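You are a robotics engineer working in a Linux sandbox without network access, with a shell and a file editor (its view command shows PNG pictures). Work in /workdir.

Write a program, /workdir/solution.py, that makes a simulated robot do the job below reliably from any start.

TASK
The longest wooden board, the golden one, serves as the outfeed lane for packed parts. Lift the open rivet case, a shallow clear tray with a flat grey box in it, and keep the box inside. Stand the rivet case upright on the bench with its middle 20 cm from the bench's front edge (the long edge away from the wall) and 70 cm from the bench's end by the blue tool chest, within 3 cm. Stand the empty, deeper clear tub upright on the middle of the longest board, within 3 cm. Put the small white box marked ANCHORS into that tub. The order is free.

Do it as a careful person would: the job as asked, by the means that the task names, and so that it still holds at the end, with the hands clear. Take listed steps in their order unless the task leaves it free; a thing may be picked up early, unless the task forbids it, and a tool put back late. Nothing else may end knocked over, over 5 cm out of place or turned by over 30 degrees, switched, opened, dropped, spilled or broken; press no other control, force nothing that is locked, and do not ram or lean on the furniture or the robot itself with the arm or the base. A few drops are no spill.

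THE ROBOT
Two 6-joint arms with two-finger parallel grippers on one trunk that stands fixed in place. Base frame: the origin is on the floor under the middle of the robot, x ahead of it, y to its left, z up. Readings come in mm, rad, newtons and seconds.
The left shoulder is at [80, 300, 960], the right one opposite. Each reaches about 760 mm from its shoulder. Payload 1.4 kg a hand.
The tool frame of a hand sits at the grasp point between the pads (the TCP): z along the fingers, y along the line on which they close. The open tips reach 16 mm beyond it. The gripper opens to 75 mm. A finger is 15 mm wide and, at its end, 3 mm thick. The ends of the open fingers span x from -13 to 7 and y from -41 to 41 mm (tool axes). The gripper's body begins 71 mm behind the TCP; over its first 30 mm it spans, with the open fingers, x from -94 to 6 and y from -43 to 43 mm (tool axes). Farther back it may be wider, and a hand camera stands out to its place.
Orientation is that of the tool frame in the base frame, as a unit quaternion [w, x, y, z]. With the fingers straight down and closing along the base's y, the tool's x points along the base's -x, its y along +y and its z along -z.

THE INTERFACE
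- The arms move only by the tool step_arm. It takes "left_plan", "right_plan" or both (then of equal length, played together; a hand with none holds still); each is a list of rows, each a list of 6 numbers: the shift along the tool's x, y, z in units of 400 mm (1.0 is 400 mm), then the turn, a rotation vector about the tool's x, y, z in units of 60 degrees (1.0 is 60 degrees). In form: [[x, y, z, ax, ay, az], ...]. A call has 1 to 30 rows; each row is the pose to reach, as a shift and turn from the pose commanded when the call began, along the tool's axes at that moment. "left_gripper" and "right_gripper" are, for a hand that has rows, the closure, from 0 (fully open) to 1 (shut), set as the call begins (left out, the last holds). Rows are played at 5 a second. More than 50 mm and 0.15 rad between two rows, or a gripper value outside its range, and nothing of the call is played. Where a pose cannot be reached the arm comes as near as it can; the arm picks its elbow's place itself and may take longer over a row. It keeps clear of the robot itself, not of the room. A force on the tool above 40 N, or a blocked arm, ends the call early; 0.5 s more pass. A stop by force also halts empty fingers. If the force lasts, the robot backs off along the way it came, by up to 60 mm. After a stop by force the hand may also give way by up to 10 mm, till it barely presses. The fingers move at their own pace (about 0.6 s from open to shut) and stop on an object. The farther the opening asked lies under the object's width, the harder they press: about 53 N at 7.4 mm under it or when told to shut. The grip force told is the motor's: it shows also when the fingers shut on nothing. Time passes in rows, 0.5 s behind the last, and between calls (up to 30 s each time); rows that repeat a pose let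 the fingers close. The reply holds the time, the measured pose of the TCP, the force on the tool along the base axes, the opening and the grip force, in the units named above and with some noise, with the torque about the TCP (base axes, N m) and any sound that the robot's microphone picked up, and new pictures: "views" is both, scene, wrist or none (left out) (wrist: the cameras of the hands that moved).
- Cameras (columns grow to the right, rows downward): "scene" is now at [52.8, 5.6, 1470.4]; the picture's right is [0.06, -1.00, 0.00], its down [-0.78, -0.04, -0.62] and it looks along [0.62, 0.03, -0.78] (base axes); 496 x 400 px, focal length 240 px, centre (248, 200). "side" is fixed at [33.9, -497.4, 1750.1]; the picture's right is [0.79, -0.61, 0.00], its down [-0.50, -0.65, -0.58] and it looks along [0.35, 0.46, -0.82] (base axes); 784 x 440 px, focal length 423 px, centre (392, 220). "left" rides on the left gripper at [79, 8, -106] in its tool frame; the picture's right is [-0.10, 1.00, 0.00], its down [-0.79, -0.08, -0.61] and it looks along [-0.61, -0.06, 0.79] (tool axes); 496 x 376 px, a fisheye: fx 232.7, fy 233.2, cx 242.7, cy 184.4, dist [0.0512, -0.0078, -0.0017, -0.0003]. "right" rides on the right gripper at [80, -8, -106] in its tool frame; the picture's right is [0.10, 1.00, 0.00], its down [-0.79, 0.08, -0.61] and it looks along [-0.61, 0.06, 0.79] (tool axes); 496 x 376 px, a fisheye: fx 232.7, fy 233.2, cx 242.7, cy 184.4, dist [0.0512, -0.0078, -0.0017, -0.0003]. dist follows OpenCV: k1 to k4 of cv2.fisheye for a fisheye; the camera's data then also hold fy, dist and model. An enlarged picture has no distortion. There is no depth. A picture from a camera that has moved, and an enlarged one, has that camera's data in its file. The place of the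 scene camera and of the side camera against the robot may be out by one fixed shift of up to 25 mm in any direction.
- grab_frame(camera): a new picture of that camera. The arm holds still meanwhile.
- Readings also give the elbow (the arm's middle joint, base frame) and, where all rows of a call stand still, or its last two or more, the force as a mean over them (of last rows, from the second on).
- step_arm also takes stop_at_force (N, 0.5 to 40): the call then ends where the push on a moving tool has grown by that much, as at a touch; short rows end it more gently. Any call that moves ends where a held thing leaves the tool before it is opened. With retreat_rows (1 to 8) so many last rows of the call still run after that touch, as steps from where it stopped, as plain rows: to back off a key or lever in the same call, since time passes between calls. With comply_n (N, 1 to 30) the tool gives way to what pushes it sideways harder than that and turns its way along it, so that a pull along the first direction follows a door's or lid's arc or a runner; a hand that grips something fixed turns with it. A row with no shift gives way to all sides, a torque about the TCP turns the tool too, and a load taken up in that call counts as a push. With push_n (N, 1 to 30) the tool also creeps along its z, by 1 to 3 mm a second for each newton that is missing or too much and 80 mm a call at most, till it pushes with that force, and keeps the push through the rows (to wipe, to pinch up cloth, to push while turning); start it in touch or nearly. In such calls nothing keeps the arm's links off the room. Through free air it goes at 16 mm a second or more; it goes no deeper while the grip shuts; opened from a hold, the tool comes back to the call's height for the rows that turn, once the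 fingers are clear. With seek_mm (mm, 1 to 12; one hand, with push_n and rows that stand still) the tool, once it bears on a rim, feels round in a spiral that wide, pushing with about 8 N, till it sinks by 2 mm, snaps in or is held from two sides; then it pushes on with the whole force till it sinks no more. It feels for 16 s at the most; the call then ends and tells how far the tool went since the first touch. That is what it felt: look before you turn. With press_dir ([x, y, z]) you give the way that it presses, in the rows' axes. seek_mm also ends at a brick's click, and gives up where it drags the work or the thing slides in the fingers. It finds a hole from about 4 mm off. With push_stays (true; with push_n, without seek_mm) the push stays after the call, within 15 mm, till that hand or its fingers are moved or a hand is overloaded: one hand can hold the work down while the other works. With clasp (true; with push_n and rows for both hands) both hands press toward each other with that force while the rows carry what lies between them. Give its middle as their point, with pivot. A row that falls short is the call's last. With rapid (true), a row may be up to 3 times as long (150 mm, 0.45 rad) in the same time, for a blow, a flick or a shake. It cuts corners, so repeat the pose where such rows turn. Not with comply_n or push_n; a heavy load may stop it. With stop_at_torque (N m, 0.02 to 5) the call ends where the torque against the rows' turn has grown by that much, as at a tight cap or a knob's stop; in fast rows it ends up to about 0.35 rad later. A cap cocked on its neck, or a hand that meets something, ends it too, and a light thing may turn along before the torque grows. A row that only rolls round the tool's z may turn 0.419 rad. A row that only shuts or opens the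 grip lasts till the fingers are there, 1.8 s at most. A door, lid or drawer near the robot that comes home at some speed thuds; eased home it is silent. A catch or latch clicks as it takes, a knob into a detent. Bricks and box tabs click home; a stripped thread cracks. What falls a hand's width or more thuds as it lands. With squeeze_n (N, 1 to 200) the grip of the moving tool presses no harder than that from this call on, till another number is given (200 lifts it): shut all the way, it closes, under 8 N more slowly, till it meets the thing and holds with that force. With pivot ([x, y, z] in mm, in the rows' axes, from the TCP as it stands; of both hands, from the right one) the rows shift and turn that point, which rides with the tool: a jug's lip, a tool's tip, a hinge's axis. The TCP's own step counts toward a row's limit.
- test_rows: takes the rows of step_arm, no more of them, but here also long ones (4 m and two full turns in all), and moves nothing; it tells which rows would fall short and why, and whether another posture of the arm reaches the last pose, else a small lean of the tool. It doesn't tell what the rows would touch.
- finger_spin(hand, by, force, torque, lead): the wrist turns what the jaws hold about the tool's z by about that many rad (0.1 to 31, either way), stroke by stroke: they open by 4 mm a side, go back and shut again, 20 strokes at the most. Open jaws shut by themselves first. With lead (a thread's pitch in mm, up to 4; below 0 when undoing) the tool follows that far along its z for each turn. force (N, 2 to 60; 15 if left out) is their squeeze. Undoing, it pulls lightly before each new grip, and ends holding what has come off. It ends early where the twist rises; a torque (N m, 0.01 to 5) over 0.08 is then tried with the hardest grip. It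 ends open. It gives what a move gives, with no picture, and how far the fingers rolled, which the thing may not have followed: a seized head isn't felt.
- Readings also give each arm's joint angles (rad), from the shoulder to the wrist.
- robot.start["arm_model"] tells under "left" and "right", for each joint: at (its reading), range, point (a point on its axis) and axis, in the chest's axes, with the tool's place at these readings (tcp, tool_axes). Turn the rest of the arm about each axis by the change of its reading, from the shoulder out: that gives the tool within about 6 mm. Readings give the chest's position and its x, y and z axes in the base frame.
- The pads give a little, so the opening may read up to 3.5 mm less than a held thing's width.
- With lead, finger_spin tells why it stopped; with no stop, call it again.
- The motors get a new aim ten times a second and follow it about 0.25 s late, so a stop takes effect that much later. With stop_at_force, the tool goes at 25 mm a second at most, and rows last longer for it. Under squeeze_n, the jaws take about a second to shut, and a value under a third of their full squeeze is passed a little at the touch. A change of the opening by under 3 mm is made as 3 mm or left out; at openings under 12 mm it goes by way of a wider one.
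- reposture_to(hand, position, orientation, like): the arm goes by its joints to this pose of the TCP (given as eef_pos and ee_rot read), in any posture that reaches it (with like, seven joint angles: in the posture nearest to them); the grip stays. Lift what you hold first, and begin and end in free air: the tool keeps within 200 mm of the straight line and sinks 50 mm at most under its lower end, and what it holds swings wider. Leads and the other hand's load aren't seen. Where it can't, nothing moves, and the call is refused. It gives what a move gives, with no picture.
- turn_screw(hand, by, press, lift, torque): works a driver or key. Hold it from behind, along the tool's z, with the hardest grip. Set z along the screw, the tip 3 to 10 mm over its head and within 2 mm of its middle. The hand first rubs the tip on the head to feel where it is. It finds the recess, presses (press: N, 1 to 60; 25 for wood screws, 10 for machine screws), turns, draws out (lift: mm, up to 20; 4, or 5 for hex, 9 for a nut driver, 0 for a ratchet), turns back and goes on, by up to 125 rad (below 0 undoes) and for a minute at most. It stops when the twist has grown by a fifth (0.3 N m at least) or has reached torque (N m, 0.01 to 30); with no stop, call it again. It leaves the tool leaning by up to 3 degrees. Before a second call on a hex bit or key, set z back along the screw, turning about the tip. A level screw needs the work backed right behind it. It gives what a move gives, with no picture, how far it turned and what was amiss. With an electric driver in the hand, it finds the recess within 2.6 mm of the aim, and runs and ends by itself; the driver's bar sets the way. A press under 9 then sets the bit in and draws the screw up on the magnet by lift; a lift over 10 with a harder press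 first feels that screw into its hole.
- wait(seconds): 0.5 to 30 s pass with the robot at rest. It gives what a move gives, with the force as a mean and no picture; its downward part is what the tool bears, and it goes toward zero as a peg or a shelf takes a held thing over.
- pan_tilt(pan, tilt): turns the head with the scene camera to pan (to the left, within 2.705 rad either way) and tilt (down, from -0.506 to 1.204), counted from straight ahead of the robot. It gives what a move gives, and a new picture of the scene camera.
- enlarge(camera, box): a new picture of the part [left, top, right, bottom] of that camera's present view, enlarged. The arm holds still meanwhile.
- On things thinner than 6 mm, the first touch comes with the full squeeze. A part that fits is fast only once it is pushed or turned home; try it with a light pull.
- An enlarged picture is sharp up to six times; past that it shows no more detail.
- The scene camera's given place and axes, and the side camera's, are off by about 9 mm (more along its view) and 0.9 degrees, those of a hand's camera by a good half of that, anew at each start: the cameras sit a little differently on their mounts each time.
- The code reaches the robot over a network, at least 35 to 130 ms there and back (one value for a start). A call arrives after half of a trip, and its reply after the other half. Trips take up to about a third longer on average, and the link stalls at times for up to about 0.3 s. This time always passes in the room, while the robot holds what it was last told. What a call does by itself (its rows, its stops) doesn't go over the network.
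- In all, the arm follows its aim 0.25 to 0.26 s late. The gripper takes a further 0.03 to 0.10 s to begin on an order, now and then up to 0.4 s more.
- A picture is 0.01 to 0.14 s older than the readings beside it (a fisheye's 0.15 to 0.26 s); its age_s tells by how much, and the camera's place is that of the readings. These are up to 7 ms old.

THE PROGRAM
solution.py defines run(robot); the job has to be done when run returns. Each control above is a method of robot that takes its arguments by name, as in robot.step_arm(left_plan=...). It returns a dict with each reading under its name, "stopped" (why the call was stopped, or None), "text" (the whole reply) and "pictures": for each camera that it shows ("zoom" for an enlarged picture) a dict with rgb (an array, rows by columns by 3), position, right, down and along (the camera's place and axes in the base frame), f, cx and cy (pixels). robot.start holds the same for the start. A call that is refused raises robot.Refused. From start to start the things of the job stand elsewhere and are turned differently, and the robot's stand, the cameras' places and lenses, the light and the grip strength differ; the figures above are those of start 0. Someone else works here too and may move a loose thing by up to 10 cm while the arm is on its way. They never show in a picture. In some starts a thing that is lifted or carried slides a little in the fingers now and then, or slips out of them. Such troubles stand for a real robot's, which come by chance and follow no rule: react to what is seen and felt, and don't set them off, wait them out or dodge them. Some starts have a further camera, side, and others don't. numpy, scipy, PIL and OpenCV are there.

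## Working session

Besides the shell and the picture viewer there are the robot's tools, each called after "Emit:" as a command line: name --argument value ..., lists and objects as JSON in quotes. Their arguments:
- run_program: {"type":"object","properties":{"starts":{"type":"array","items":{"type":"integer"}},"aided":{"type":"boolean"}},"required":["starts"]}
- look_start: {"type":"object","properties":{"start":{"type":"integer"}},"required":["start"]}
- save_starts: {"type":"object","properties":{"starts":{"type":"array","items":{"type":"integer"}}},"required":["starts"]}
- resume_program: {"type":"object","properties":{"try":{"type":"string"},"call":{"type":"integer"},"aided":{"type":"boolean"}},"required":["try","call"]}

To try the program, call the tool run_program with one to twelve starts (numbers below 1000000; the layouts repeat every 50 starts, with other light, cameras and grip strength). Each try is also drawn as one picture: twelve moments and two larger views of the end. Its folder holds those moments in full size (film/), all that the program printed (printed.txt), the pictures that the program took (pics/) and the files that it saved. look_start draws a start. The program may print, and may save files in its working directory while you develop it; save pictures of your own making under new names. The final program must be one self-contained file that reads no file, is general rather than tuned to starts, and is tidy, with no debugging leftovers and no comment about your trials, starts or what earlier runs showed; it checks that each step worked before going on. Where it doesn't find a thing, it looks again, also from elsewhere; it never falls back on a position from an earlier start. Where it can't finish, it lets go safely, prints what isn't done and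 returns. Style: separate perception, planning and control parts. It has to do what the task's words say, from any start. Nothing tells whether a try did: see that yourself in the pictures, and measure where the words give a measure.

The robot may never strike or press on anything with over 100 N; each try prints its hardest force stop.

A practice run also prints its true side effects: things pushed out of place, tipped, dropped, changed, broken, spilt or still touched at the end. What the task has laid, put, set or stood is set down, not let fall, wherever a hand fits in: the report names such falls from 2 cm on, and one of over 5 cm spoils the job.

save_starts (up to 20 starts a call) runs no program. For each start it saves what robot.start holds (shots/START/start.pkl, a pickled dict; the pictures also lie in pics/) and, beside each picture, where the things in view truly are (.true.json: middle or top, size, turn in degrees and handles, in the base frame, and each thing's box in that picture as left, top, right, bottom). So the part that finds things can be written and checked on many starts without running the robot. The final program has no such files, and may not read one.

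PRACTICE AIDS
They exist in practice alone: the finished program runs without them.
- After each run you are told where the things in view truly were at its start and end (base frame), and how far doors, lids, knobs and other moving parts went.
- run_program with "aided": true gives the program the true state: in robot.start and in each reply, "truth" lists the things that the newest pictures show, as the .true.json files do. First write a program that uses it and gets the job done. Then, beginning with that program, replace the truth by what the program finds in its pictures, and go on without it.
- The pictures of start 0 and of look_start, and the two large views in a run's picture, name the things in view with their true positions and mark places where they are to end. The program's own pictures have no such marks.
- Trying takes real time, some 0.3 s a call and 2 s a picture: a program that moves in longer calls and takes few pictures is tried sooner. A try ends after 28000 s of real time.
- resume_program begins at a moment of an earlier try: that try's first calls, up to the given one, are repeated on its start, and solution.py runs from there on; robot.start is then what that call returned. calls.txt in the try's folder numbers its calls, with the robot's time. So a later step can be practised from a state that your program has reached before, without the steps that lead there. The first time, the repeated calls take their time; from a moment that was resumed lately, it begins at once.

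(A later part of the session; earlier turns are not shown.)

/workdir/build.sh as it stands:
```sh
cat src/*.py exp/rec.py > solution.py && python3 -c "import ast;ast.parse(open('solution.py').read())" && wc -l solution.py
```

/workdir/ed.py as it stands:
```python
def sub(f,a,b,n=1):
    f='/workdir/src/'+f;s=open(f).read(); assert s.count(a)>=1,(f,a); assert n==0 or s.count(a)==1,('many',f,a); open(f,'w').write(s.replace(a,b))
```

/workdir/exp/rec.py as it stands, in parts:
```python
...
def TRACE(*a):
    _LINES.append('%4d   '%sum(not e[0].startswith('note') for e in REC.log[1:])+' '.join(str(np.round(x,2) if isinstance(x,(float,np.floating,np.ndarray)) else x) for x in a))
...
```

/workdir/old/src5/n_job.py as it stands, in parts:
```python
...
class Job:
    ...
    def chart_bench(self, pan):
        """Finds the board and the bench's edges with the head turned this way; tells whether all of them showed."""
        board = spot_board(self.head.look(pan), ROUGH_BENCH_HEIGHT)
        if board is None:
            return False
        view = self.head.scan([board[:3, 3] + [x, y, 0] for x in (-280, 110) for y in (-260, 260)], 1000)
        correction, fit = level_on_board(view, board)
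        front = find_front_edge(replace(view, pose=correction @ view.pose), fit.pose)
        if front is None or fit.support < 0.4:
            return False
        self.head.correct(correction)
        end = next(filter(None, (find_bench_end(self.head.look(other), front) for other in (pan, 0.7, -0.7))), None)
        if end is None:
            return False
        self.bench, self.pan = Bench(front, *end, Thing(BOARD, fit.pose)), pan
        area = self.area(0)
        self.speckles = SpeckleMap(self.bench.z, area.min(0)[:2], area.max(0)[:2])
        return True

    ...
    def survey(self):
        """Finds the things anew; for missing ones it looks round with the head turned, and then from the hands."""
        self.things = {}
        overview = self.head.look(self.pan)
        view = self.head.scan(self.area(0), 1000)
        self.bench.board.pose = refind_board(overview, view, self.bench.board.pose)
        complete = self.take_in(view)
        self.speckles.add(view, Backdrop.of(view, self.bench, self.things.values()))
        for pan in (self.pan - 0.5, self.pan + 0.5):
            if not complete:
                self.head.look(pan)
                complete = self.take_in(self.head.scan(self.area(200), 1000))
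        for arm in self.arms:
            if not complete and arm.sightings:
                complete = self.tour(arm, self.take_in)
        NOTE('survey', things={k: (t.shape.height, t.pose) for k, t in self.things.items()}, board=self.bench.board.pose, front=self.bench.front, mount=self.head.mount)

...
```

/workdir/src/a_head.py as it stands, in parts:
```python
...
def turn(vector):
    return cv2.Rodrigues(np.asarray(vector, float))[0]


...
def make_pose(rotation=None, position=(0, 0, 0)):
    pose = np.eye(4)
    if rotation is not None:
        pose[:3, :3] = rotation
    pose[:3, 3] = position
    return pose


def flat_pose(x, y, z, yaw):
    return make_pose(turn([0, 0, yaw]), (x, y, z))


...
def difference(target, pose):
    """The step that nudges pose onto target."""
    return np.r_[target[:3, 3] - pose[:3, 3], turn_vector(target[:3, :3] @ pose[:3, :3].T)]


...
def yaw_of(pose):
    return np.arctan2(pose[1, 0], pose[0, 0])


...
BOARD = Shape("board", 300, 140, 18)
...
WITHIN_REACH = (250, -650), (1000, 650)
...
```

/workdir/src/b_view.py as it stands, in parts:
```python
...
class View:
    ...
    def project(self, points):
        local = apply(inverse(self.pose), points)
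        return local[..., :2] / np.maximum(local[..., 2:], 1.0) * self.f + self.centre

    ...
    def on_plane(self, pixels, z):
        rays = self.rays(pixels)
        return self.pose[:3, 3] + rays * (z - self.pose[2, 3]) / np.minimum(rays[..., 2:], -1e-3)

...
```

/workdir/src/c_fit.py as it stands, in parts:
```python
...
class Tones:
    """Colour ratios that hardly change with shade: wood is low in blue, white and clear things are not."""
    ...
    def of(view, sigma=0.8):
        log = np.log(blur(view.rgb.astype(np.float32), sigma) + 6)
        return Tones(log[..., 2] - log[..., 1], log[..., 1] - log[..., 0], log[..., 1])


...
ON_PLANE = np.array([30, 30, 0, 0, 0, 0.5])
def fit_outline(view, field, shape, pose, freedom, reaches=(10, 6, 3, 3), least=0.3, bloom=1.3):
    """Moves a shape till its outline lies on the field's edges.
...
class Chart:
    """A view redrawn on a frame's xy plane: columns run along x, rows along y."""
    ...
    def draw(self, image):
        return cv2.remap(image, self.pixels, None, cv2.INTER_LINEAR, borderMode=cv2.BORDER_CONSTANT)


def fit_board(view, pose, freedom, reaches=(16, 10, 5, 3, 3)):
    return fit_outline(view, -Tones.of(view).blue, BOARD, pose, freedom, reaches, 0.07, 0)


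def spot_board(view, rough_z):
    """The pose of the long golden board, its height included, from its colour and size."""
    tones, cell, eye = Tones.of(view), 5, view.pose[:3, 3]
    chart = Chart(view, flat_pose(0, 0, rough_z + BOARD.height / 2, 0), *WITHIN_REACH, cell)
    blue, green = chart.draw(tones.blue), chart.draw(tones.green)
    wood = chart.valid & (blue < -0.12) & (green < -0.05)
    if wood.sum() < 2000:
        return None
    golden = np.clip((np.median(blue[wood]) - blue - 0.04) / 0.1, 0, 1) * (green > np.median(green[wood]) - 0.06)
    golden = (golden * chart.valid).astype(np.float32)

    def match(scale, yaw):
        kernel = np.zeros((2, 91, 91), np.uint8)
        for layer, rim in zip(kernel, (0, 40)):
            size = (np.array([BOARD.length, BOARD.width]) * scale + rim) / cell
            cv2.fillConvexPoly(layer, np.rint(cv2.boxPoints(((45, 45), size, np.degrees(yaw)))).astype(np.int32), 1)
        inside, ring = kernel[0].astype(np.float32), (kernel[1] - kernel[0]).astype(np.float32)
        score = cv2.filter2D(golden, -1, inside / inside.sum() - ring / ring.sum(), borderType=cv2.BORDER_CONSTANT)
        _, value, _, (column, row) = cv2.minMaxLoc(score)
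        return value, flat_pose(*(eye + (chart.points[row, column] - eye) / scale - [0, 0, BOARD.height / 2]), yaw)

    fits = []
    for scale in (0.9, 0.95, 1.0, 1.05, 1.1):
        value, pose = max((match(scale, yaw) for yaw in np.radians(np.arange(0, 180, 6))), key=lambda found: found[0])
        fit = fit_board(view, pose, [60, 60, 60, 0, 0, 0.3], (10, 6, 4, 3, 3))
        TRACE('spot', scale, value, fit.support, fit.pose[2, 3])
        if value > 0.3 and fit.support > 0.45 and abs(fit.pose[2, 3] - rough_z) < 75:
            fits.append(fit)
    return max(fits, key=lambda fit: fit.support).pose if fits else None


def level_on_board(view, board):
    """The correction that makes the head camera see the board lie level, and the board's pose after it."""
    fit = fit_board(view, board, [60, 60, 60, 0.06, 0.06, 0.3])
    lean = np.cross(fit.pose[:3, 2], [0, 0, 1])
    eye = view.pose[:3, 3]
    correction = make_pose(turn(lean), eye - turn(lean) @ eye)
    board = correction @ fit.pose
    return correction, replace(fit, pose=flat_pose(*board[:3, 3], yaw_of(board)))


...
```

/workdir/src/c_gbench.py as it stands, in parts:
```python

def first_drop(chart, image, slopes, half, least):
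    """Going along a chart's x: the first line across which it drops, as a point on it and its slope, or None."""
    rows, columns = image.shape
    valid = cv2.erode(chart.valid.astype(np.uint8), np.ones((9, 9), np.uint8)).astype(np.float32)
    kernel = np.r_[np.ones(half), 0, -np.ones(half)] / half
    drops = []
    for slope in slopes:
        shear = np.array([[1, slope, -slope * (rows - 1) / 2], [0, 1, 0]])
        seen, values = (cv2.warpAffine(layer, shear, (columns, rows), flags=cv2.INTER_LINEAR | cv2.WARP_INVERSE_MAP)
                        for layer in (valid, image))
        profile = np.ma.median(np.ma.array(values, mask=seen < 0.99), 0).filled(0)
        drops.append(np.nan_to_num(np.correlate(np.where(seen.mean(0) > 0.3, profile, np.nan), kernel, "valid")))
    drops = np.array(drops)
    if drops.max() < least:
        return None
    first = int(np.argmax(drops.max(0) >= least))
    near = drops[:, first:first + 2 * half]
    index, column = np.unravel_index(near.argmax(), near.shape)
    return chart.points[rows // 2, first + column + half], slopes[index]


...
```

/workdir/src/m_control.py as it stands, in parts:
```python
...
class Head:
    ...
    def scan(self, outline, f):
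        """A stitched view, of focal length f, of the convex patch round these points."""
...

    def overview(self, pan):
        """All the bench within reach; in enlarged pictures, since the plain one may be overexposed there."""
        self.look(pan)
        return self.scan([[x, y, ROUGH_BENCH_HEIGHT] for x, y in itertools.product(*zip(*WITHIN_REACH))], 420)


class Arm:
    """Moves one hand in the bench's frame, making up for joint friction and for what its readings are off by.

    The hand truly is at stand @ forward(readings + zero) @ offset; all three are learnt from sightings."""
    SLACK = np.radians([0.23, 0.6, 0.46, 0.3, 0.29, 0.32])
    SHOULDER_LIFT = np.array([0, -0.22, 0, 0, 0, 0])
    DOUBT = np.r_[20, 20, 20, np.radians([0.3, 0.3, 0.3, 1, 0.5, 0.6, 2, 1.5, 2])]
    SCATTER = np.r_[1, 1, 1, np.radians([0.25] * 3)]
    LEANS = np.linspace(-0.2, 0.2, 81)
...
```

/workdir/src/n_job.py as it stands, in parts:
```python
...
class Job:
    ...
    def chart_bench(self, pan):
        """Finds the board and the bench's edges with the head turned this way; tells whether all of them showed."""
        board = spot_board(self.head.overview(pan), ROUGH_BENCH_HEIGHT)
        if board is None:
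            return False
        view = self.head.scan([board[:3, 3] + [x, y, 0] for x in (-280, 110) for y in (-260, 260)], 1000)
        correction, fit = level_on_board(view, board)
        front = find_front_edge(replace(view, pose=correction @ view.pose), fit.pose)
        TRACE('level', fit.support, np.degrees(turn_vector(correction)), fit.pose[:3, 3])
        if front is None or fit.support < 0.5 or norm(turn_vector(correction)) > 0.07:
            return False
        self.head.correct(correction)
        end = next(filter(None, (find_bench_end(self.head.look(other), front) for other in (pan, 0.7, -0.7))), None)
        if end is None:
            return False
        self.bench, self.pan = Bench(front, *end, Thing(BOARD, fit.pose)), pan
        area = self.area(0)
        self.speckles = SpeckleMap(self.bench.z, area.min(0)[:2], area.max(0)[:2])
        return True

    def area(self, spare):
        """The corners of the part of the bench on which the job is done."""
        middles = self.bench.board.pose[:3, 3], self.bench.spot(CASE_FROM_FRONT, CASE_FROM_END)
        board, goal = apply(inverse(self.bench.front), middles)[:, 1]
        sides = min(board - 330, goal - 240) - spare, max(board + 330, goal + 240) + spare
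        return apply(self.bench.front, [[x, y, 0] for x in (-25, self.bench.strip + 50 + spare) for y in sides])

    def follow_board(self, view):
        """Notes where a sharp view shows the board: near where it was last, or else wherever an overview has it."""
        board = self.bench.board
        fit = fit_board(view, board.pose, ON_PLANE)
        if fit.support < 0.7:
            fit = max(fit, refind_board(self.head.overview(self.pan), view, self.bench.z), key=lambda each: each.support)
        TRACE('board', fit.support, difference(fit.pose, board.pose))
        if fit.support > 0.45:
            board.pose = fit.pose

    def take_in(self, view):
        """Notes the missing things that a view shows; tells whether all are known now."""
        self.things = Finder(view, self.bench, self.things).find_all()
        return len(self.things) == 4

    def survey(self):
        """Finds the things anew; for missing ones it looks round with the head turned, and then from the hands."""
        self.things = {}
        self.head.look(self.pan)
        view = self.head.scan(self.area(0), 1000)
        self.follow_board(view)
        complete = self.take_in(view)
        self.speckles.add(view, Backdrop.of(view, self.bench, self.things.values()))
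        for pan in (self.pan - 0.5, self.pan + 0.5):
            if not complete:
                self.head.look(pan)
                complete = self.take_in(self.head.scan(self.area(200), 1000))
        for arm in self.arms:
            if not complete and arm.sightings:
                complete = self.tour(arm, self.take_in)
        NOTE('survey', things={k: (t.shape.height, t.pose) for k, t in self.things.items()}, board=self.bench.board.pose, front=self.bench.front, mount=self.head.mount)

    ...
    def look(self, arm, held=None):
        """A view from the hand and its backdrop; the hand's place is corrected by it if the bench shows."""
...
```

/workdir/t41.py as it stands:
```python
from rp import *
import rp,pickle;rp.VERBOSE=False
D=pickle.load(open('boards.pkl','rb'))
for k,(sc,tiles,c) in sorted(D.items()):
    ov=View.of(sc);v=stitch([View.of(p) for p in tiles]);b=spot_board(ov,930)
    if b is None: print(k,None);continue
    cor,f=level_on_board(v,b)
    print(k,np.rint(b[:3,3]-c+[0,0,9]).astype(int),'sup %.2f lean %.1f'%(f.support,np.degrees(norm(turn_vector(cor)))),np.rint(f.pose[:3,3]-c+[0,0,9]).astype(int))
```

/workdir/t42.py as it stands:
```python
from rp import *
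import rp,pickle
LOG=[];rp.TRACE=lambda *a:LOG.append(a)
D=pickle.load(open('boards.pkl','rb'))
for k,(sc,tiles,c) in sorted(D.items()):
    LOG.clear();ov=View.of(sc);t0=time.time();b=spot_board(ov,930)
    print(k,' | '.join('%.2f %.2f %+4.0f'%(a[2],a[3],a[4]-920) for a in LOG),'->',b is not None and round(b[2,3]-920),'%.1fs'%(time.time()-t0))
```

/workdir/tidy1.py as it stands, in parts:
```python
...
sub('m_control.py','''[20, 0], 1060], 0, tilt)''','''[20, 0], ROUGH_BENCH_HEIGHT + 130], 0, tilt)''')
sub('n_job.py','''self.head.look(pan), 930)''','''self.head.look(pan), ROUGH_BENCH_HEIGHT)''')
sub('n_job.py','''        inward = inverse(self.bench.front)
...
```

```bash
cd /workdir && python3 - <<'E'
from ed import sub
s=open('src/c_fit.py').read()
a=s.index('def fit_board');b=s.index('def first_drop')
s=s[:a]+'''def spot_board(view, rough_z):
    """The pose of the long golden board in an overview, its height included, from its colour and size; or None."""
    tones, cell, eye = Tones.of(view, 0.6), 5, view.pose[:3, 3]
    chart = Chart(view, flat_pose(0, 0, rough_z + BOARD.height / 2, 0), *WITHIN_REACH, cell)
    blue, green = chart.draw(tones.blue), chart.draw(tones.green)
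    wood = chart.valid & (blue < -0.12) & (green < -0.02)
    if wood.sum() < 2000:
        return None
    golden = np.clip((np.median(blue[wood]) - blue - 0.03) / 0.09, 0, 1) * (green > np.median(green[wood]) - 0.06)
    golden = (golden * chart.valid).astype(np.float32)

    def match(scale, yaw):
        kernel = np.zeros((2, 91, 91), np.uint8)
        for layer, rim in zip(kernel, (0, 40)):
            size = (np.array([BOARD.length, BOARD.width]) * scale + rim) / cell
            cv2.fillConvexPoly(layer, np.rint(cv2.boxPoints(((45, 45), size, np.degrees(yaw)))).astype(np.int32), 1)
        inside, ring = kernel[0].astype(np.float32), (kernel[1] - kernel[0]).astype(np.float32)
        score = cv2.filter2D(golden, -1, inside / inside.sum() - ring / ring.sum(), borderType=cv2.BORDER_CONSTANT)
        _, value, _, (column, row) = cv2.minMaxLoc(score)
        return value, flat_pose(*(eye + (chart.points[row, column] - eye) / scale - [0, 0, BOARD.height / 2]), yaw)

    fits = []
    for scale in (0.9, 0.95, 1.0, 1.05, 1.1):
        value, pose = max((match(scale, yaw) for yaw in np.radians(np.arange(0, 180, 6))), key=lambda found: found[0])
        fit = fit_outline(view, -tones.blue, BOARD, pose, [60, 60, 60, 0, 0, 0.3], (6, 4, 3, 2), 0.05, 0)
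        TRACE('spot', scale, value, fit.support, fit.pose[2, 3])
        if value > 0.2 and fit.support > 0.45 and abs(fit.pose[2, 3] - rough_z) < 75:
            fits.append(fit)
    return max(fits, key=lambda fit: fit.support).pose if fits else None


def fit_board(view, pose, freedom):
    return fit_outline(view, -Tones.of(view).blue, BOARD, pose, freedom, (16, 10, 5, 3, 3), 0.07, 0)


def level_on_board(view, board):
    """The correction that makes the head camera see the board lie level, and the board's pose after it."""
    fit = fit_board(view, board, [60, 60, 60, 0.06, 0.06, 0.3])
    lean = np.cross(fit.pose[:3, 2], [0, 0, 1])
    eye = view.pose[:3, 3]
    correction = make_pose(turn(lean), eye - turn(lean) @ eye)
    board = correction @ fit.pose
    return correction, replace(fit, pose=flat_pose(*board[:3, 3], yaw_of(board)))


def refind_board(overview, view, last):
    """The board's pose in a sharp view: near where it was last, or else wherever the overview shows it."""
    fit = fit_board(view, last, ON_PLANE)
    spotted = spot_board(overview, last[2, 3]) if fit.support < 0.7 else None
    if spotted is not None:
        middle = overview.on_plane(overview.project(spotted[:3, 3]), last[2, 3])
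        fit = max(fit, fit_board(view, flat_pose(*middle, yaw_of(spotted)), ON_PLANE), key=lambda each: each.support)
    TRACE('board', fit.support, difference(fit.pose, last))
    return fit.pose if fit.support > 0.45 else last


'''+s[b:]
open('src/c_fit.py','w').write(s)
s=open('src/m_control.py').read()
a=s.index('    def overview(');b=s.index('class Arm:')
s=s[:a].rstrip('\n')+'\n\n\n'+s[b:]
open('src/m_control.py','w').write(s)
s=open('src/n_job.py').read()
a=s.index('    def follow_board(');b=s.index('    def take_in(')
s=s[:a]+s[b:]
open('src/n_job.py','w').write(s)
sub('n_job.py','spot_board(self.head.overview(pan), ROUGH','spot_board(self.head.look(pan), ROUGH')
sub('n_job.py','''        self.head.look(self.pan)
        view = self.head.scan(self.area(0), 1000)
        self.follow_board(view)
''','''        overview = self.head.look(self.pan)
        view = self.head.scan(self.area(0), 1000)
        self.bench.board.pose = refind_board(overview, view, self.bench.board.pose)
''')
sub('n_job.py','fit.support < 0.5 or norm','fit.support < 0.4 or norm')
E
sed -i 's/spot_board(ov,930)/spot_board(ov,920)/' t41.py t42.py; OMP_NUM_THREADS=1 python3 t41.py; diff -r old/src5 src | grep -c '^[<>]'; cat rep.py
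```

```text
0 [-24   4  -3] sup 0.75 lean 0.6 [-19   0  -1]
1 [-5 -6 -7] sup 0.89 lean 0.8 [  1  -1 -15]
2 [ 6 -1  0] sup 0.78 lean 0.6 [  4  -1 -10]
3 [ -5   6 -12] sup 0.70 lean 0.7 [-1  1 -4]
4 [-11   0  -4] sup 0.71 lean 0.9 [ 0  3 -6]
5 [  4  16 -16] sup 0.73 lean 0.8 [ 6 21 -4]
6 [13 -3 -8] sup 0.83 lean 0.7 [ 11 -12 -12]
7 [  7  31   7] sup 0.82 lean 1.1 [  3  20   6]
8 [-14   3  10] sup 0.85 lean 1.1 [-7 10  1]
9 [-1 21 -7] sup 0.80 lean 1.0 [  8  19   2]
10 [-20  -2  -2] sup 0.66 lean 0.2 [-18  -3  -9]
11 [ 0  6 -9] sup 0.83 lean 0.5 [  1  -1 -13]
12 [ -1 -10  -8] sup 0.66 lean 0.4 [  5 -11 -16]
13 [-6  4 13] sup 0.87 lean 0.3 [-6 -1 11]
14 [-13  15   5] sup 0.84 lean 0.2 [-13  13   6]
15 [-10  22  -9] sup 0.79 lean 1.0 [ 0 12 -4]
16 [ 11  16   2] sup 0.62 lean 0.8 [  8  10 -13]
17 [ 5 -2 -3] sup 0.70 lean 0.2 [  7  -4 -10]
18 [-10   0 -17] sup 0.83 lean 1.5 [  2  10 -13]
19 [-5 -3 -9] sup 0.76 lean 1.0 [ -6 -16  -9]
23 [-7 -5 -8] sup 0.80 lean 0.8 [-3  1 -3]
24 [ 24   2 -11] sup 0.71 lean 0.3 [ 21  -1 -12]
26 [-16  17   5] sup 0.76 lean 0.4 [-11  16   0]
50 [ -6 -27  14] sup 0.61 lean 1.0 [-12 -24   2]
51 [10 -5 -3] sup 0.89 lean 0.9 [ 11   1 -15]
54 [  3   2 -20] sup 0.77 lean 1.0 [ 14   5 -17]
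55 [-19  -8  -5] sup 0.78 lean 0.7 [-15  -5   2]
56 [11 18 -1] sup 0.73 lean 0.3 [10 13 -6]
58 [ 23   0   5] sup 0.82 lean 0.8 [19 -6 -6]
59 [-17   7 -18] sup 0.87 lean 0.5 [-13   6 -13]
61 [-2 -4 14] sup 0.74 lean 1.0 [-7 -5 -1]
63 [ 18   8 -18] sup 0.88 lean 0.7 [ 27   9 -18]
66 [-12   4 -11] sup 0.78 lean 0.4 [ -2   0 -15]
68 [ 6 -9 14] sup 0.72 lean 0.7 [  1 -13   6]
69 [-1  4 -4] sup 0.82 lean 0.6 [ 7  5 -6]
107
from rp import *
import glob,os
NM={CASE.name:'rivet case',TUB.name:'wall anchor tub',BOX.name:'box of anchors',RIVETS.name:'box of rivets','board':'oak sign board'}
def tv(t): return np.r_[t['centre'],t['yaw'],t['tilt']]
def report(run):
    out=[];last={};cur=None;holding=False;slide=0;rot=0;lines=open(f'runs/{run}/trace.txt').read().split('\n');ev=[]
    for l in lines:
        if '>>>' in l: ev.append((int(l[:4]),0,l[11:].replace('While moving the ','!').replace('rivet case','case').replace('box of anchors','box')[:70]))
        if ' released ' in l: ev.append((int(l[:4]),1,'drop'+l.split()[-1]))
        if 'in hand False' in l: ev.append((int(l[:4]),1,'unseen'))
        if ' sight ' in l and float(l.split()[2])<0.75: ev.append((int(l[:4]),1,'sight'+l.split()[2]))
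    b0=None
    for st in walk(run):
        if st.tag=='note:move': cur=st.e[1]['name'];holding=False
        if st.tag=='note:grip': holding=True
        if st.tag=='note:released': holding=False
        if st.tag=='note:inhand' and st.e[1]['pose'] is not None:
            d=difference(st.e[1]['pose'],st.e[1]['prior'])
            if norm(d[:3])>4.5 or norm(d[3:])>0.08: ev.append((st.n,1,'slid%.0f/%.0f°'%(norm(d[:3]),np.degrees(norm(d[3:])))))
        if st.tag=='note:survey':
            for k,n in NM.items():
                if n in st.truth and k!='board' and k!=RIVETS.name:
                    if k not in st.things: ev.append((st.n,-1,'MISSING '+k[:3]))
                    elif st.truth[n]['tilt']>3: ev.append((st.n,-1,'TILT %s %d'%(k[:3],st.truth[n]['tilt'])))
        if not st.tag.startswith('note'):
            for k,n in NM.items():
                if n not in st.truth or k==RIVETS.name: continue
                v=tv(st.truth[n])
                if n in last and not (k==cur and (holding or last.get('h'))) and norm(v[:2]-last[n][:2])>4: ev.append((st.n,1,'MOVED %s %.0f'%(k[:3],norm(v[:2]-last[n][:2]))))
                last[n]=v
            last['h']=holding
            if b0 is None and 'oak sign board' in st.truth: b0=np.array(st.truth['oak sign board']['centre'])
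    T=st.truth
    if T:
        c,t,b,bo=(np.array(T[n]['centre']) for n in ('rivet case','wall anchor tub','box of anchors','oak sign board'))
        fin='case %.0f tub %.0f box %.0f/%.0f'%(norm((c-b0-[-5,240,0])[:2]),norm((t-bo)[:2]),norm((b-t)[:2]),(b-t)[2])
    else: fin=''
    import re
    print(run,fin,'|',' '.join(('\n   ' if k==0 and e[0]!='!' and False else '')+(f'[{n}]' if k else '| ')+re.sub(r' \[.*\]','',e) for n,k,e in sorted(ev,key=lambda x:x[:2])))
for a in sys.argv[1:]:
    for d in sorted(glob.glob(f'runs/{a}*'),key=lambda d:(d[:8],int(d.split('start')[1]))): report(os.path.basename(d))Traceback (most recent call last):
  File "<stdin>", line 3, in <module>
ValueError: substring not found
```

```bash
cd /workdir && python3 - <<'E'
from ed import sub
s=open('src/c_fit.py').read()
a=s.index('def fit_board')
s=s[:a]+'''def spot_board(view, rough_z):
    """The pose of the long golden board in an overview, its height included, from its colour and size; or None."""
    tones, cell, eye = Tones.of(view, 0.6), 5, view.pose[:3, 3]
    chart = Chart(view, flat_pose(0, 0, rough_z + BOARD.height / 2, 0), *WITHIN_REACH, cell)
    blue, green = chart.draw(tones.blue), chart.draw(tones.green)
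    wood = chart.valid & (blue < -0.12) & (green < -0.02)
    if wood.sum() < 2000:
        return None
    golden = np.clip((np.median(blue[wood]) - blue - 0.03) / 0.09, 0, 1) * (green > np.median(green[wood]) - 0.06)
    golden = (golden * chart.valid).astype(np.float32)

    def match(scale, yaw):
        kernel = np.zeros((2, 91, 91), np.uint8)
        for layer, rim in zip(kernel, (0, 40)):
            size = (np.array([BOARD.length, BOARD.width]) * scale + rim) / cell
            cv2.fillConvexPoly(layer, np.rint(cv2.boxPoints(((45, 45), size, np.degrees(yaw)))).astype(np.int32), 1)
        inside, ring = kernel[0].astype(np.float32), (kernel[1] - kernel[0]).astype(np.float32)
        score = cv2.filter2D(golden, -1, inside / inside.sum() - ring / ring.sum(), borderType=cv2.BORDER_CONSTANT)
        _, value, _, (column, row) = cv2.minMaxLoc(score)
        return value, flat_pose(*(eye + (chart.points[row, column] - eye) / scale - [0, 0, BOARD.height / 2]), yaw)

    fits = []
    for scale in (0.9, 0.95, 1.0, 1.05, 1.1):
        value, pose = max((match(scale, yaw) for yaw in np.radians(np.arange(0, 180, 6))), key=lambda found: found[0])
        fit = fit_outline(view, -tones.blue, BOARD, pose, [60, 60, 60, 0, 0, 0.3], (6, 4, 3, 2), 0.05, 0)
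        TRACE('spot', scale, value, fit.support, fit.pose[2, 3])
        if value > 0.2 and fit.support > 0.45 and abs(fit.pose[2, 3] - rough_z) < 75:
            fits.append(fit)
    return max(fits, key=lambda fit: fit.support).pose if fits else None


def fit_board(view, pose, freedom):
    return fit_outline(view, -Tones.of(view).blue, BOARD, pose, freedom, (16, 10, 5, 3, 3), 0.07, 0)


def level_on_board(view, board):
    """The correction that makes the head camera see the board lie level, and the board's pose after it."""
    fit = fit_board(view, board, [60, 60, 60, 0.06, 0.06, 0.3])
    lean = np.cross(fit.pose[:3, 2], [0, 0, 1])
    eye = view.pose[:3, 3]
    correction = make_pose(turn(lean), eye - turn(lean) @ eye)
    board = correction @ fit.pose
    return correction, replace(fit, pose=flat_pose(*board[:3, 3], yaw_of(board)))


def refind_board(overview, view, last):
    """The board's pose in a sharp view: near where it was last, or else wherever the overview shows it."""
    fit = fit_board(view, last, ON_PLANE)
    spotted = spot_board(overview, last[2, 3]) if fit.support < 0.7 else None
    if spotted is not None:
        middle = overview.on_plane(overview.project(spotted[:3, 3]), last[2, 3])
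        fit = max(fit, fit_board(view, flat_pose(*middle, yaw_of(spotted)), ON_PLANE), key=lambda each: each.support)
    TRACE('board', fit.support, difference(fit.pose, last))
    return fit.pose if fit.support > 0.45 else last
'''
open('src/c_fit.py','w').write(s)
s=open('src/m_control.py').read()
a=s.index('    def overview(');b=s.index('class Arm:')
s=s[:a].rstrip('\n')+'\n\n\n'+s[b:]
open('src/m_control.py','w').write(s)
s=open('src/n_job.py').read()
a=s.index('    def follow_board(');b=s.index('    def take_in(')
s=s[:a]+s[b:]
open('src/n_job.py','w').write(s)
sub('n_job.py','spot_board(self.head.overview(pan), ROUGH','spot_board(self.head.look(pan), ROUGH')
sub('n_job.py','''        self.head.look(self.pan)
        view = self.head.scan(self.area(0), 1000)
        self.follow_board(view)
''','''        overview = self.head.look(self.pan)
        view = self.head.scan(self.area(0), 1000)
        self.bench.board.pose = refind_board(overview, view, self.bench.board.pose)
''')
sub('n_job.py','fit.support < 0.5 or norm','fit.support < 0.4 or norm')
E
OMP_NUM_THREADS=1 python3 t41.py | awk '{printf "%s | ",$0; if(NR%2==0)print ""}'; echo; diff -r old/src5 src; bash build.sh
```

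```text
0 [-25   4  -1] sup 0.75 lean 0.6 [-19   0  -1] | 1 [-6 -6 -7] sup 0.89 lean 0.8 [  1  -1 -15] | 
2 [ 5  0  2] sup 0.78 lean 0.6 [  4  -1 -10] | 3 [-8  8 -8] sup 0.70 lean 0.7 [-1  1 -4] | 
4 [-12   1  -3] sup 0.71 lean 0.9 [ 0  3 -6] | 5 [  3  16 -15] sup 0.73 lean 0.8 [ 6 21 -4] | 
6 [12 -3 -7] sup 0.83 lean 0.7 [ 11 -12 -12] | 7 [  8  31   6] sup 0.82 lean 1.1 [  3  20   6] | 
8 [-14   3  10] sup 0.85 lean 1.1 [-7 10  1] | 9 [-1 21 -6] sup 0.80 lean 1.0 [  8  19   2] | 
10 [-21  -1   0] sup 0.66 lean 0.2 [-18  -3  -9] | 11 [ 0  7 -9] sup 0.83 lean 0.5 [  1  -1 -13] | 
12 [ -2 -10  -6] sup 0.66 lean 0.4 [  5 -11 -16] | 13 [-6  4 13] sup 0.87 lean 0.3 [-6 -1 11] | 
14 [-13  15   5] sup 0.84 lean 0.2 [-13  13   6] | 15 [-10  23  -8] sup 0.79 lean 1.0 [ 0 12 -4] | 
16 [ 11  16   3] sup 0.62 lean 0.8 [  8  10 -13] | 17 [ 4 -1 -2] sup 0.70 lean 0.2 [  7  -4 -10] | 
18 [ -9   0 -17] sup 0.83 lean 1.5 [  2  10 -13] | 19 [-5 -2 -9] sup 0.76 lean 1.0 [ -6 -16  -9] | 
23 [-7 -5 -8] sup 0.80 lean 0.8 [-3  1 -3] | 24 [ 26   1 -13] sup 0.71 lean 0.3 [ 21  -1 -12] | 
26 [-15  17   5] sup 0.76 lean 0.4 [-11  16   0] | 50 [ -5 -27  13] sup 0.61 lean 1.0 [-12 -24   2] | 
51 [10 -5 -3] sup 0.89 lean 0.9 [ 11   1 -15] | 54 [  3   2 -19] sup 0.77 lean 1.0 [ 14   5 -17] | 
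55 [-19  -8  -5] sup 0.78 lean 0.7 [-15  -5   2] | 56 [ 10  18   0] sup 0.73 lean 0.3 [10 13 -6] | 
58 [ 23   0   5] sup 0.82 lean 0.8 [19 -6 -6] | 59 [-17   7 -18] sup 0.87 lean 0.5 [-13   6 -13] | 
61 [-3 -3 16] sup 0.74 lean 1.0 [-7 -5 -1] | 63 [ 17   8 -17] sup 0.88 lean 0.7 [ 27   9 -18] | 
66 [-12   4 -11] sup 0.79 lean 0.4 [ -2   0 -15] | 68 [ 6 -8 14] sup 0.72 lean 0.7 [  1 -13   6] | 
69 [-1  4 -4] sup 0.82 lean 0.6 [ 7  5 -6] | 
diff -r old/src5/a_head.py src/a_head.py
161c161,162
< ROUGH_BENCH_HEIGHT = 930.0
---
> ROUGH_BENCH_HEIGHT = 920.0
> WITHIN_REACH = (250, -650), (1000, 650)
diff -r old/src5/c_fit.py src/c_fit.py
109,112c109,111
<     """The pose of the long golden board, its height included, from its colour and size."""
<     tones = Tones.of(view, 0.6)
<     cell = 5
<     chart = Chart(view, flat_pose(0, 0, rough_z, 0), (250, -650), (1000, 650), cell)
---
>     """The pose of the long golden board in an overview, its height included, from its colour and size; or None."""
>     tones, cell, eye = Tones.of(view, 0.6), 5, view.pose[:3, 3]
>     chart = Chart(view, flat_pose(0, 0, rough_z + BOARD.height / 2, 0), *WITHIN_REACH, cell)
114c113
<     wood = chart.valid & (blue < -0.12) & (green < -0.05)
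---
>     wood = chart.valid & (blue < -0.12) & (green < -0.02)
117c116
<     golden = np.clip((np.median(blue[wood]) - blue - 0.04) / 0.1, 0, 1) * (green > np.median(green[wood]) - 0.06)
---
>     golden = np.clip((np.median(blue[wood]) - blue - 0.03) / 0.09, 0, 1) * (green > np.median(green[wood]) - 0.06)
119,120c118,119
<     best = (0.0, None, None, None)
<     for yaw, scale in itertools.product(np.radians(np.arange(0, 180, 6)), (0.9, 1.0, 1.1)):
---
> 
>     def match(scale, yaw):
128,136c127,136
<         if value > best[0]:
<             best = (value, chart.points[row, column], yaw, scale)
<     value, middle, yaw, scale = best
<     if value < 0.3:
<         return None
<     eye = view.pose[:3, 3]
<     pose = flat_pose(*(eye + (middle - eye) / scale - [0, 0, BOARD.height / 2]), yaw)
<     fit = fit_outline(view, -tones.blue, BOARD, pose, [60, 60, 60, 0, 0, 0.3], (6, 4, 3, 2), 0.05, 0)
<     return fit.pose if fit.support > 0.45 else None
---
>         return value, flat_pose(*(eye + (chart.points[row, column] - eye) / scale - [0, 0, BOARD.height / 2]), yaw)
> 
>     fits = []
>     for scale in (0.9, 0.95, 1.0, 1.05, 1.1):
>         value, pose = max((match(scale, yaw) for yaw in np.radians(np.arange(0, 180, 6))), key=lambda found: found[0])
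>         fit = fit_outline(view, -tones.blue, BOARD, pose, [60, 60, 60, 0, 0, 0.3], (6, 4, 3, 2), 0.05, 0)
>         TRACE('spot', scale, value, fit.support, fit.pose[2, 3])
>         if value > 0.2 and fit.support > 0.45 and abs(fit.pose[2, 3] - rough_z) < 75:
>             fits.append(fit)
>     return max(fits, key=lambda fit: fit.support).pose if fits else None
156c156
<     spotted = spot_board(overview, last[2, 3] + 10) if fit.support < 0.7 else None
---
>     spotted = spot_board(overview, last[2, 3]) if fit.support < 0.7 else None
diff -r old/src5/e_fingers.py src/e_fingers.py
4c4
<     """The pixel at the point of a dark finger that rises into the window round near."""
---
>     """The pixel at the point of a dark finger that rises into the window round near, known by how it widens."""
8,18c8,16
<     if high < 1.5 * low:
<         return None
<     count, labels, stats, _ = cv2.connectedComponentsWithStats((window < (low + high) / 2).astype(np.uint8))
<     if count < 2:
<         return None
<     finger = labels == 1 + stats[1:, cv2.CC_STAT_AREA].argmax()
<     widths = finger.sum(1)
<     first = int(np.argmax(widths >= 4))
<     if first < 2 or first + 30 >= len(widths) or not (8 < widths[first + 8] < 32 and 20 < widths[first + 30] < 60):
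<         return None
<     return np.array([left + np.nonzero(finger[first:first + 6])[1].mean(), top + first])
---
>     for share in (0.5, 0.4, 0.3, 0.2):
>         dark = window <= low + share * (high - low)
>         _, labels, stats, _ = cv2.connectedComponentsWithStats(dark.astype(np.uint8))
>         finger = labels == 1 + stats[1:, cv2.CC_STAT_AREA].argmax()
>         widths = np.r_[finger.sum(1), np.zeros(60)]
>         first = int(np.argmax(widths >= 4))
>         if first > 1 and np.all(np.abs(widths[first + np.array([8, 30, 60])] - [27, 47, 75]) < [9, 13, 24]):
>             return np.array([left + np.nonzero(finger[first:first + 6])[1].mean(), top + first])
>     return None
27c25
<     light = cv2.warpPerspective(blur(view.rgb[..., 0].astype(np.float32), 0.7), warp, (1000, 500),
---
>     light = cv2.warpPerspective(blur(view.rgb @ np.float32([2, 0, -1]), 0.7), warp, (1000, 500),
diff -r old/src5/m_control.py src/m_control.py
216c216
<         spot = self.kinematics.base * [1, 1, 0] + [100, sign * 250, ROUGH_BENCH_HEIGHT + 150]
---
>         spot = self.kinematics.base * [1, 1, 0] + [100, sign * 250, ROUGH_BENCH_HEIGHT + 160]
229c229
<             target = hand_pose([*self.pose[:2, 3] - [20, 0], ROUGH_BENCH_HEIGHT + 130], 0, tilt)
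---
>             target = hand_pose([*self.pose[:2, 3] - [20, 0], ROUGH_BENCH_HEIGHT + 140], 0, tilt)
diff -r old/src5/n_job.py src/n_job.py
38c38,39
<         if front is None or fit.support < 0.4:
---
>         TRACE('level', fit.support, np.degrees(turn_vector(correction)), fit.pose[:3, 3])
>         if front is None or fit.support < 0.4 or norm(turn_vector(correction)) > 0.07:
315c316
<         calibrated = [arm for arm in self.arms if self.tour(arm, lambda view: True)]
---
>         calibrated = [arm for arm in self.arms if any(self.tour(arm, lambda view: True) for _ in range(2))]
1925 solution.py
```

Emit:
run_program --starts '[58,70,71,72,73,74,75,76,77,78,79,108]' --aided true

```text
start 58: the program ran to its end; ended at 246 s after 140 calls; force stops 0; side effects: none; picture: runs/021_start58/film.png
truly, at the start (base frame, mm): rivet case middle [590.0, -140.0, 950.0], turned -90.0 degrees; bench wing top top [870.0, 130.0, 920.0], turned -90.0 degrees; wall anchor tub middle [429.0, -292.0, 946.0], turned 34.0 degrees; oak sign board middle [590.0, -180.0, 929.0], turned -90.0 degrees; box of anchors middle [450.0, -146.0, 940.0], turned 8.0 degrees; box of rivets middle [590.0, -140.0, 950.0], turned -90.0 degrees; sponge middle [725.0, 365.0, 936.0]; sanding block middle [735.0, 255.0, 935.0], turned -18.0 degrees; rubber stamp middle [700.0, 475.0, 959.0], turned -78.0 degrees
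truly, at the end (base frame, mm): rivet case middle [584.0, 66.0, 932.0], turned -60.0 degrees; bench wing top top [870.0, 130.0, 920.0], turned -90.0 degrees; wall anchor tub middle [592.0, -179.0, 964.0], turned 18.0 degrees; oak sign board middle [590.0, -180.0, 929.0], turned -90.0 degrees; box of anchors middle [592.0, -179.0, 962.0], turned 19.0 degrees
All is in place.

start 70: the program ran to its end; ended at 317 s after 183 calls; force stops 0; side effects: none; picture: runs/021_start70/film.png
truly, at the start (base frame, mm): rivet case middle [590.0, -90.0, 950.0], turned -90.0 degrees; bench wing top top [870.0, 180.0, 920.0], turned -90.0 degrees; wall anchor tub middle [441.0, -229.0, 946.0], turned -123.0 degrees; oak sign board middle [590.0, -130.0, 929.0], turned -90.0 degrees; box of anchors middle [424.0, 80.0, 940.0], turned -6.0 degrees; box of rivets middle [590.0, -90.0, 950.0], turned -90.0 degrees; sanding block middle [735.0, 305.0, 935.0], turned -18.0 degrees; sponge middle [725.0, 415.0, 936.0]
truly, at the end (base frame, mm): rivet case middle [581.0, 116.0, 932.0], turned -100.0 degrees; bench wing top top [870.0, 180.0, 920.0], turned -90.0 degrees; wall anchor tub middle [593.0, -129.0, 964.0], turned -141.0 degrees; oak sign board middle [590.0, -130.0, 929.0], turned -90.0 degrees; box of anchors middle [592.0, -128.0, 962.0], turned 40.0 degrees
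All is in place.

start 71: the program ran to its end; ended at 375 s after 226 calls; force stops 0; side effects: none; picture: runs/021_start71/film.png
truly, at the start (base frame, mm): rivet case middle [640.0, -90.0, 950.0], turned -90.0 degrees; bench wing top top [920.0, 180.0, 920.0], turned -90.0 degrees; wall anchor tub middle [483.0, -98.0, 946.0], turned 79.0 degrees; oak sign board middle [640.0, -130.0, 929.0], turned -90.0 degrees; box of anchors middle [513.0, 15.0, 940.0], turned 171.0 degrees; box of rivets middle [640.0, -90.0, 950.0], turned -90.0 degrees
truly, at the end (base frame, mm): rivet case middle [637.0, 111.0, 932.0], turned -90.0 degrees; bench wing top top [920.0, 180.0, 920.0], turned -90.0 degrees; wall anchor tub middle [647.0, -129.0, 964.0], turned 31.0 degrees; oak sign board middle [640.0, -130.0, 929.0], turned -90.0 degrees; box of anchors middle [649.0, -127.0, 962.0], turned -149.0 degrees
All is in place.

start 72: the program ran to its end; ended at 336 s after 196 calls; force stops 0; side effects: none; picture: runs/021_start72/film.png
truly, at the start (base frame, mm): rivet case middle [590.0, -40.0, 950.0], turned -90.0 degrees; bench wing top top [870.0, 230.0, 920.0], turned -90.0 degrees; wall anchor tub middle [432.0, -109.0, 946.0], turned -61.0 degrees; oak sign board middle [590.0, -80.0, 929.0], turned -90.0 degrees; box of anchors middle [451.0, 64.0, 940.0], turned 17.0 degrees; box of rivets middle [590.0, -40.0, 950.0], turned -90.0 degrees; sanding block middle [735.0, 355.0, 935.0], turned -18.0 degrees; walnut blank middle [740.0, 195.0, 929.0], turned -84.0 degrees
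truly, at the end (base frame, mm): rivet case middle [585.0, 162.0, 932.0], turned -100.0 degrees; bench wing top top [870.0, 230.0, 920.0], turned -90.0 degrees; wall anchor tub middle [593.0, -77.0, 964.0], turned -121.0 degrees; oak sign board middle [590.0, -80.0, 929.0], turned -90.0 degrees; box of anchors middle [595.0, -75.0, 962.0], turned 58.0 degrees
All is in place.

start 73: the program ran to its end; ended at 259 s after 152 calls; force stops 0; side effects: none; picture: runs/021_start73/film.png
truly, at the start (base frame, mm): rivet case middle [540.0, 10.0, 950.0], turned -90.0 degrees; bench wing top top [820.0, 280.0, 920.0], turned -90.0 degrees; wall anchor tub middle [404.0, -94.0, 946.0], turned 67.0 degrees; oak sign board middle [540.0, -30.0, 929.0], turned -90.0 degrees; box of anchors middle [397.0, 157.0, 940.0], turned 74.0 degrees; box of rivets middle [540.0, 10.0, 950.0], turned -90.0 degrees; walnut blank middle [690.0, 245.0, 929.0], turned -84.0 degrees; sanding block middle [685.0, 405.0, 935.0], turned -18.0 degrees; sponge middle [675.0, 515.0, 936.0]
truly, at the end (base frame, mm): rivet case middle [532.0, 219.0, 932.0], turned -101.0 degrees; bench wing top top [820.0, 280.0, 920.0], turned -90.0 degrees; wall anchor tub middle [542.0, -28.0, 964.0], turned 40.0 degrees; oak sign board middle [540.0, -30.0, 929.0], turned -90.0 degrees; box of anchors middle [541.0, -27.0, 962.0], turned 40.0 degrees
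All is in place.

start 74: the program ran to its end; ended at 327 s after 195 calls; force stops 0; side effects: none; picture: runs/021_start74/film.png
truly, at the start (base frame, mm): rivet case middle [640.0, 10.0, 950.0], turned -90.0 degrees; bench wing top top [920.0, 280.0, 920.0], turned -90.0 degrees; wall anchor tub middle [492.0, -81.0, 946.0], turned -143.0 degrees; oak sign board middle [640.0, -30.0, 929.0], turned -90.0 degrees; box of anchors middle [489.0, 132.0, 940.0], turned 112.0 degrees; box of rivets middle [640.0, 10.0, 950.0], turned -90.0 degrees
truly, at the end (base frame, mm): rivet case middle [635.0, 214.0, 932.0], turned -90.0 degrees; bench wing top top [920.0, 280.0, 920.0], turned -90.0 degrees; wall anchor tub middle [644.0, -28.0, 964.0], turned -130.0 degrees; oak sign board middle [640.0, -30.0, 929.0], turned -90.0 degrees; box of anchors middle [644.0, -28.0, 962.0], turned 50.0 degrees
All is in place.

start 75: the program ran to its end; ended at 360 s after 217 calls; force stops 0; side effects: none; picture: runs/021_start75/film.png
truly, at the start (base frame, mm): rivet case middle [640.0, -140.0, 950.0], turned -90.0 degrees; bench wing top top [920.0, 130.0, 920.0], turned -90.0 degrees; wall anchor tub middle [491.0, -194.0, 946.0], turned -129.0 degrees; oak sign board middle [640.0, -180.0, 929.0], turned -90.0 degrees; box of anchors middle [494.0, -9.0, 940.0], turned 53.0 degrees; box of rivets middle [640.0, -140.0, 950.0], turned -90.0 degrees
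truly, at the end (base frame, mm): rivet case middle [635.0, 62.0, 932.0], turned -110.0 degrees; bench wing top top [920.0, 130.0, 920.0], turned -90.0 degrees; wall anchor tub middle [643.0, -179.0, 964.0], turned 179.0 degrees; oak sign board middle [640.0, -180.0, 929.0], turned -90.0 degrees; box of anchors middle [644.0, -181.0, 962.0], turned -2.0 degrees
All is in place.

start 76: the program ran to its end; ended at 237 s after 140 calls; force stops 0; side effects: none; picture: runs/021_start76/film.png
truly, at the start (base frame, mm): rivet case middle [590.0, -140.0, 950.0], turned -90.0 degrees; bench wing top top [870.0, 130.0, 920.0], turned -90.0 degrees; wall anchor tub middle [452.0, -235.0, 946.0], turned -98.0 degrees; oak sign board middle [590.0, -180.0, 929.0], turned -90.0 degrees; box of anchors middle [414.0, -27.0, 940.0], turned 5.0 degrees; box of rivets middle [590.0, -140.0, 950.0], turned -90.0 degrees; sponge middle [725.0, 365.0, 936.0]; sanding block middle [735.0, 255.0, 935.0], turned -18.0 degrees; rubber stamp middle [700.0, 475.0, 959.0], turned -78.0 degrees; pine blank middle [750.0, -270.0, 929.0], turned -87.0 degrees
truly, at the end (base frame, mm): rivet case middle [583.0, 66.0, 932.0], turned -40.0 degrees; bench wing top top [870.0, 130.0, 920.0], turned -90.0 degrees; wall anchor tub middle [592.0, -178.0, 964.0], turned -88.0 degrees; oak sign board middle [590.0, -180.0, 929.0], turned -90.0 degrees; box of anchors middle [589.0, -179.0, 962.0], turned -89.0 degrees
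All is in place.

start 77: the program ran to its end; ended at 242 s after 143 calls; force stops 0; side effects: none; picture: runs/021_start77/film.png
truly, at the start (base frame, mm): rivet case middle [540.0, -90.0, 950.0], turned -90.0 degrees; bench wing top top [820.0, 180.0, 920.0], turned -90.0 degrees; wall anchor tub middle [411.0, -229.0, 946.0], turned 2.0 degrees; oak sign board middle [540.0, -130.0, 929.0], turned -90.0 degrees; box of anchors middle [418.0, 60.0, 940.0], turned -96.0 degrees; sanding block middle [685.0, 305.0, 935.0], turned -18.0 degrees; sponge middle [675.0, 415.0, 936.0]; rubber stamp middle [650.0, 525.0, 959.0], turned -78.0 degrees; walnut blank middle [690.0, 145.0, 929.0], turned -84.0 degrees
truly, at the end (base frame, mm): rivet case middle [536.0, 113.0, 932.0], turned -50.0 degrees; bench wing top top [820.0, 180.0, 920.0], turned -90.0 degrees; wall anchor tub middle [541.0, -128.0, 964.0], turned -1.0 degrees; oak sign board middle [540.0, -130.0, 929.0], turned -90.0 degrees; box of anchors middle [540.0, -127.0, 962.0], turned 179.0 degrees
All is in place.

start 78: the program ran to its end; ended at 311 s after 188 calls; force stops 0; side effects: none; picture: runs/021_start78/film.png
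truly, at the start (base frame, mm): rivet case middle [590.0, -140.0, 950.0], turned -90.0 degrees; bench wing top top [870.0, 130.0, 920.0], turned -90.0 degrees; wall anchor tub middle [432.0, -180.0, 946.0], turned 136.0 degrees; oak sign board middle [590.0, -180.0, 929.0], turned -90.0 degrees; box of anchors middle [424.0, 33.0, 940.0], turned 144.0 degrees; box of rivets middle [590.0, -140.0, 950.0], turned -90.0 degrees; sponge middle [725.0, 365.0, 936.0]; sanding block middle [735.0, 255.0, 935.0], turned -18.0 degrees; rubber stamp middle [700.0, 475.0, 959.0], turned -78.0 degrees; pine blank middle [750.0, -270.0, 929.0], turned -87.0 degrees
truly, at the end (base frame, mm): rivet case middle [579.0, 64.0, 932.0], turned -50.0 degrees; bench wing top top [870.0, 130.0, 920.0], turned -90.0 degrees; wall anchor tub middle [592.0, -180.0, 964.0], turned 110.0 degrees; oak sign board middle [590.0, -180.0, 929.0], turned -90.0 degrees; box of anchors middle [594.0, -180.0, 962.0], turned 111.0 degrees
All is in place.

start 79: the program ran to its end; ended at 269 s after 155 calls; force stops 0; side effects: none; picture: runs/021_start79/film.png
truly, at the start (base frame, mm): rivet case middle [590.0, -140.0, 950.0], turned -90.0 degrees; bench wing top top [870.0, 130.0, 920.0], turned -90.0 degrees; wall anchor tub middle [455.0, -265.0, 946.0], turned 168.0 degrees; oak sign board middle [590.0, -180.0, 929.0], turned -90.0 degrees; box of anchors middle [424.0, 16.0, 940.0], turned -125.0 degrees; box of rivets middle [590.0, -140.0, 950.0], turned -90.0 degrees; sponge middle [725.0, 365.0, 936.0]; sanding block middle [735.0, 255.0, 935.0], turned -18.0 degrees; rubber stamp middle [700.0, 475.0, 959.0], turned -78.0 degrees
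truly, at the end (base frame, mm): rivet case middle [585.0, 66.0, 932.0], turned -49.0 degrees; bench wing top top [870.0, 130.0, 920.0], turned -90.0 degrees; wall anchor tub middle [593.0, -178.0, 964.0], turned 169.0 degrees; oak sign board middle [590.0, -180.0, 929.0], turned -90.0 degrees; box of anchors middle [595.0, -178.0, 962.0], turned 169.0 degrees
All is in place.

start 108: the program ran to its end; ended at 237 s after 142 calls; force stops 0; side effects: none; picture: runs/021_start108/film.png
truly, at the start (base frame, mm): rivet case middle [590.0, -140.0, 950.0], turned -90.0 degrees; bench wing top top [870.0, 130.0, 920.0], turned -90.0 degrees; wall anchor tub middle [429.0, -292.0, 946.0], turned 33.0 degrees; oak sign board middle [590.0, -180.0, 929.0], turned -90.0 degrees; box of anchors middle [450.0, -146.0, 940.0], turned 8.0 degrees; box of rivets middle [590.0, -140.0, 950.0], turned -90.0 degrees; sponge middle [725.0, 365.0, 936.0]; sanding block middle [735.0, 255.0, 935.0], turned -18.0 degrees; rubber stamp middle [700.0, 475.0, 959.0], turned -78.0 degrees
truly, at the end (base frame, mm): rivet case middle [586.0, 62.0, 932.0], turned -60.0 degrees; bench wing top top [870.0, 130.0, 920.0], turned -90.0 degrees; wall anchor tub middle [591.0, -179.0, 964.0], turned 19.0 degrees; oak sign board middle [590.0, -180.0, 929.0], turned -90.0 degrees; box of anchors middle [590.0, -180.0, 962.0], turned 18.0 degrees
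All is in place.
```

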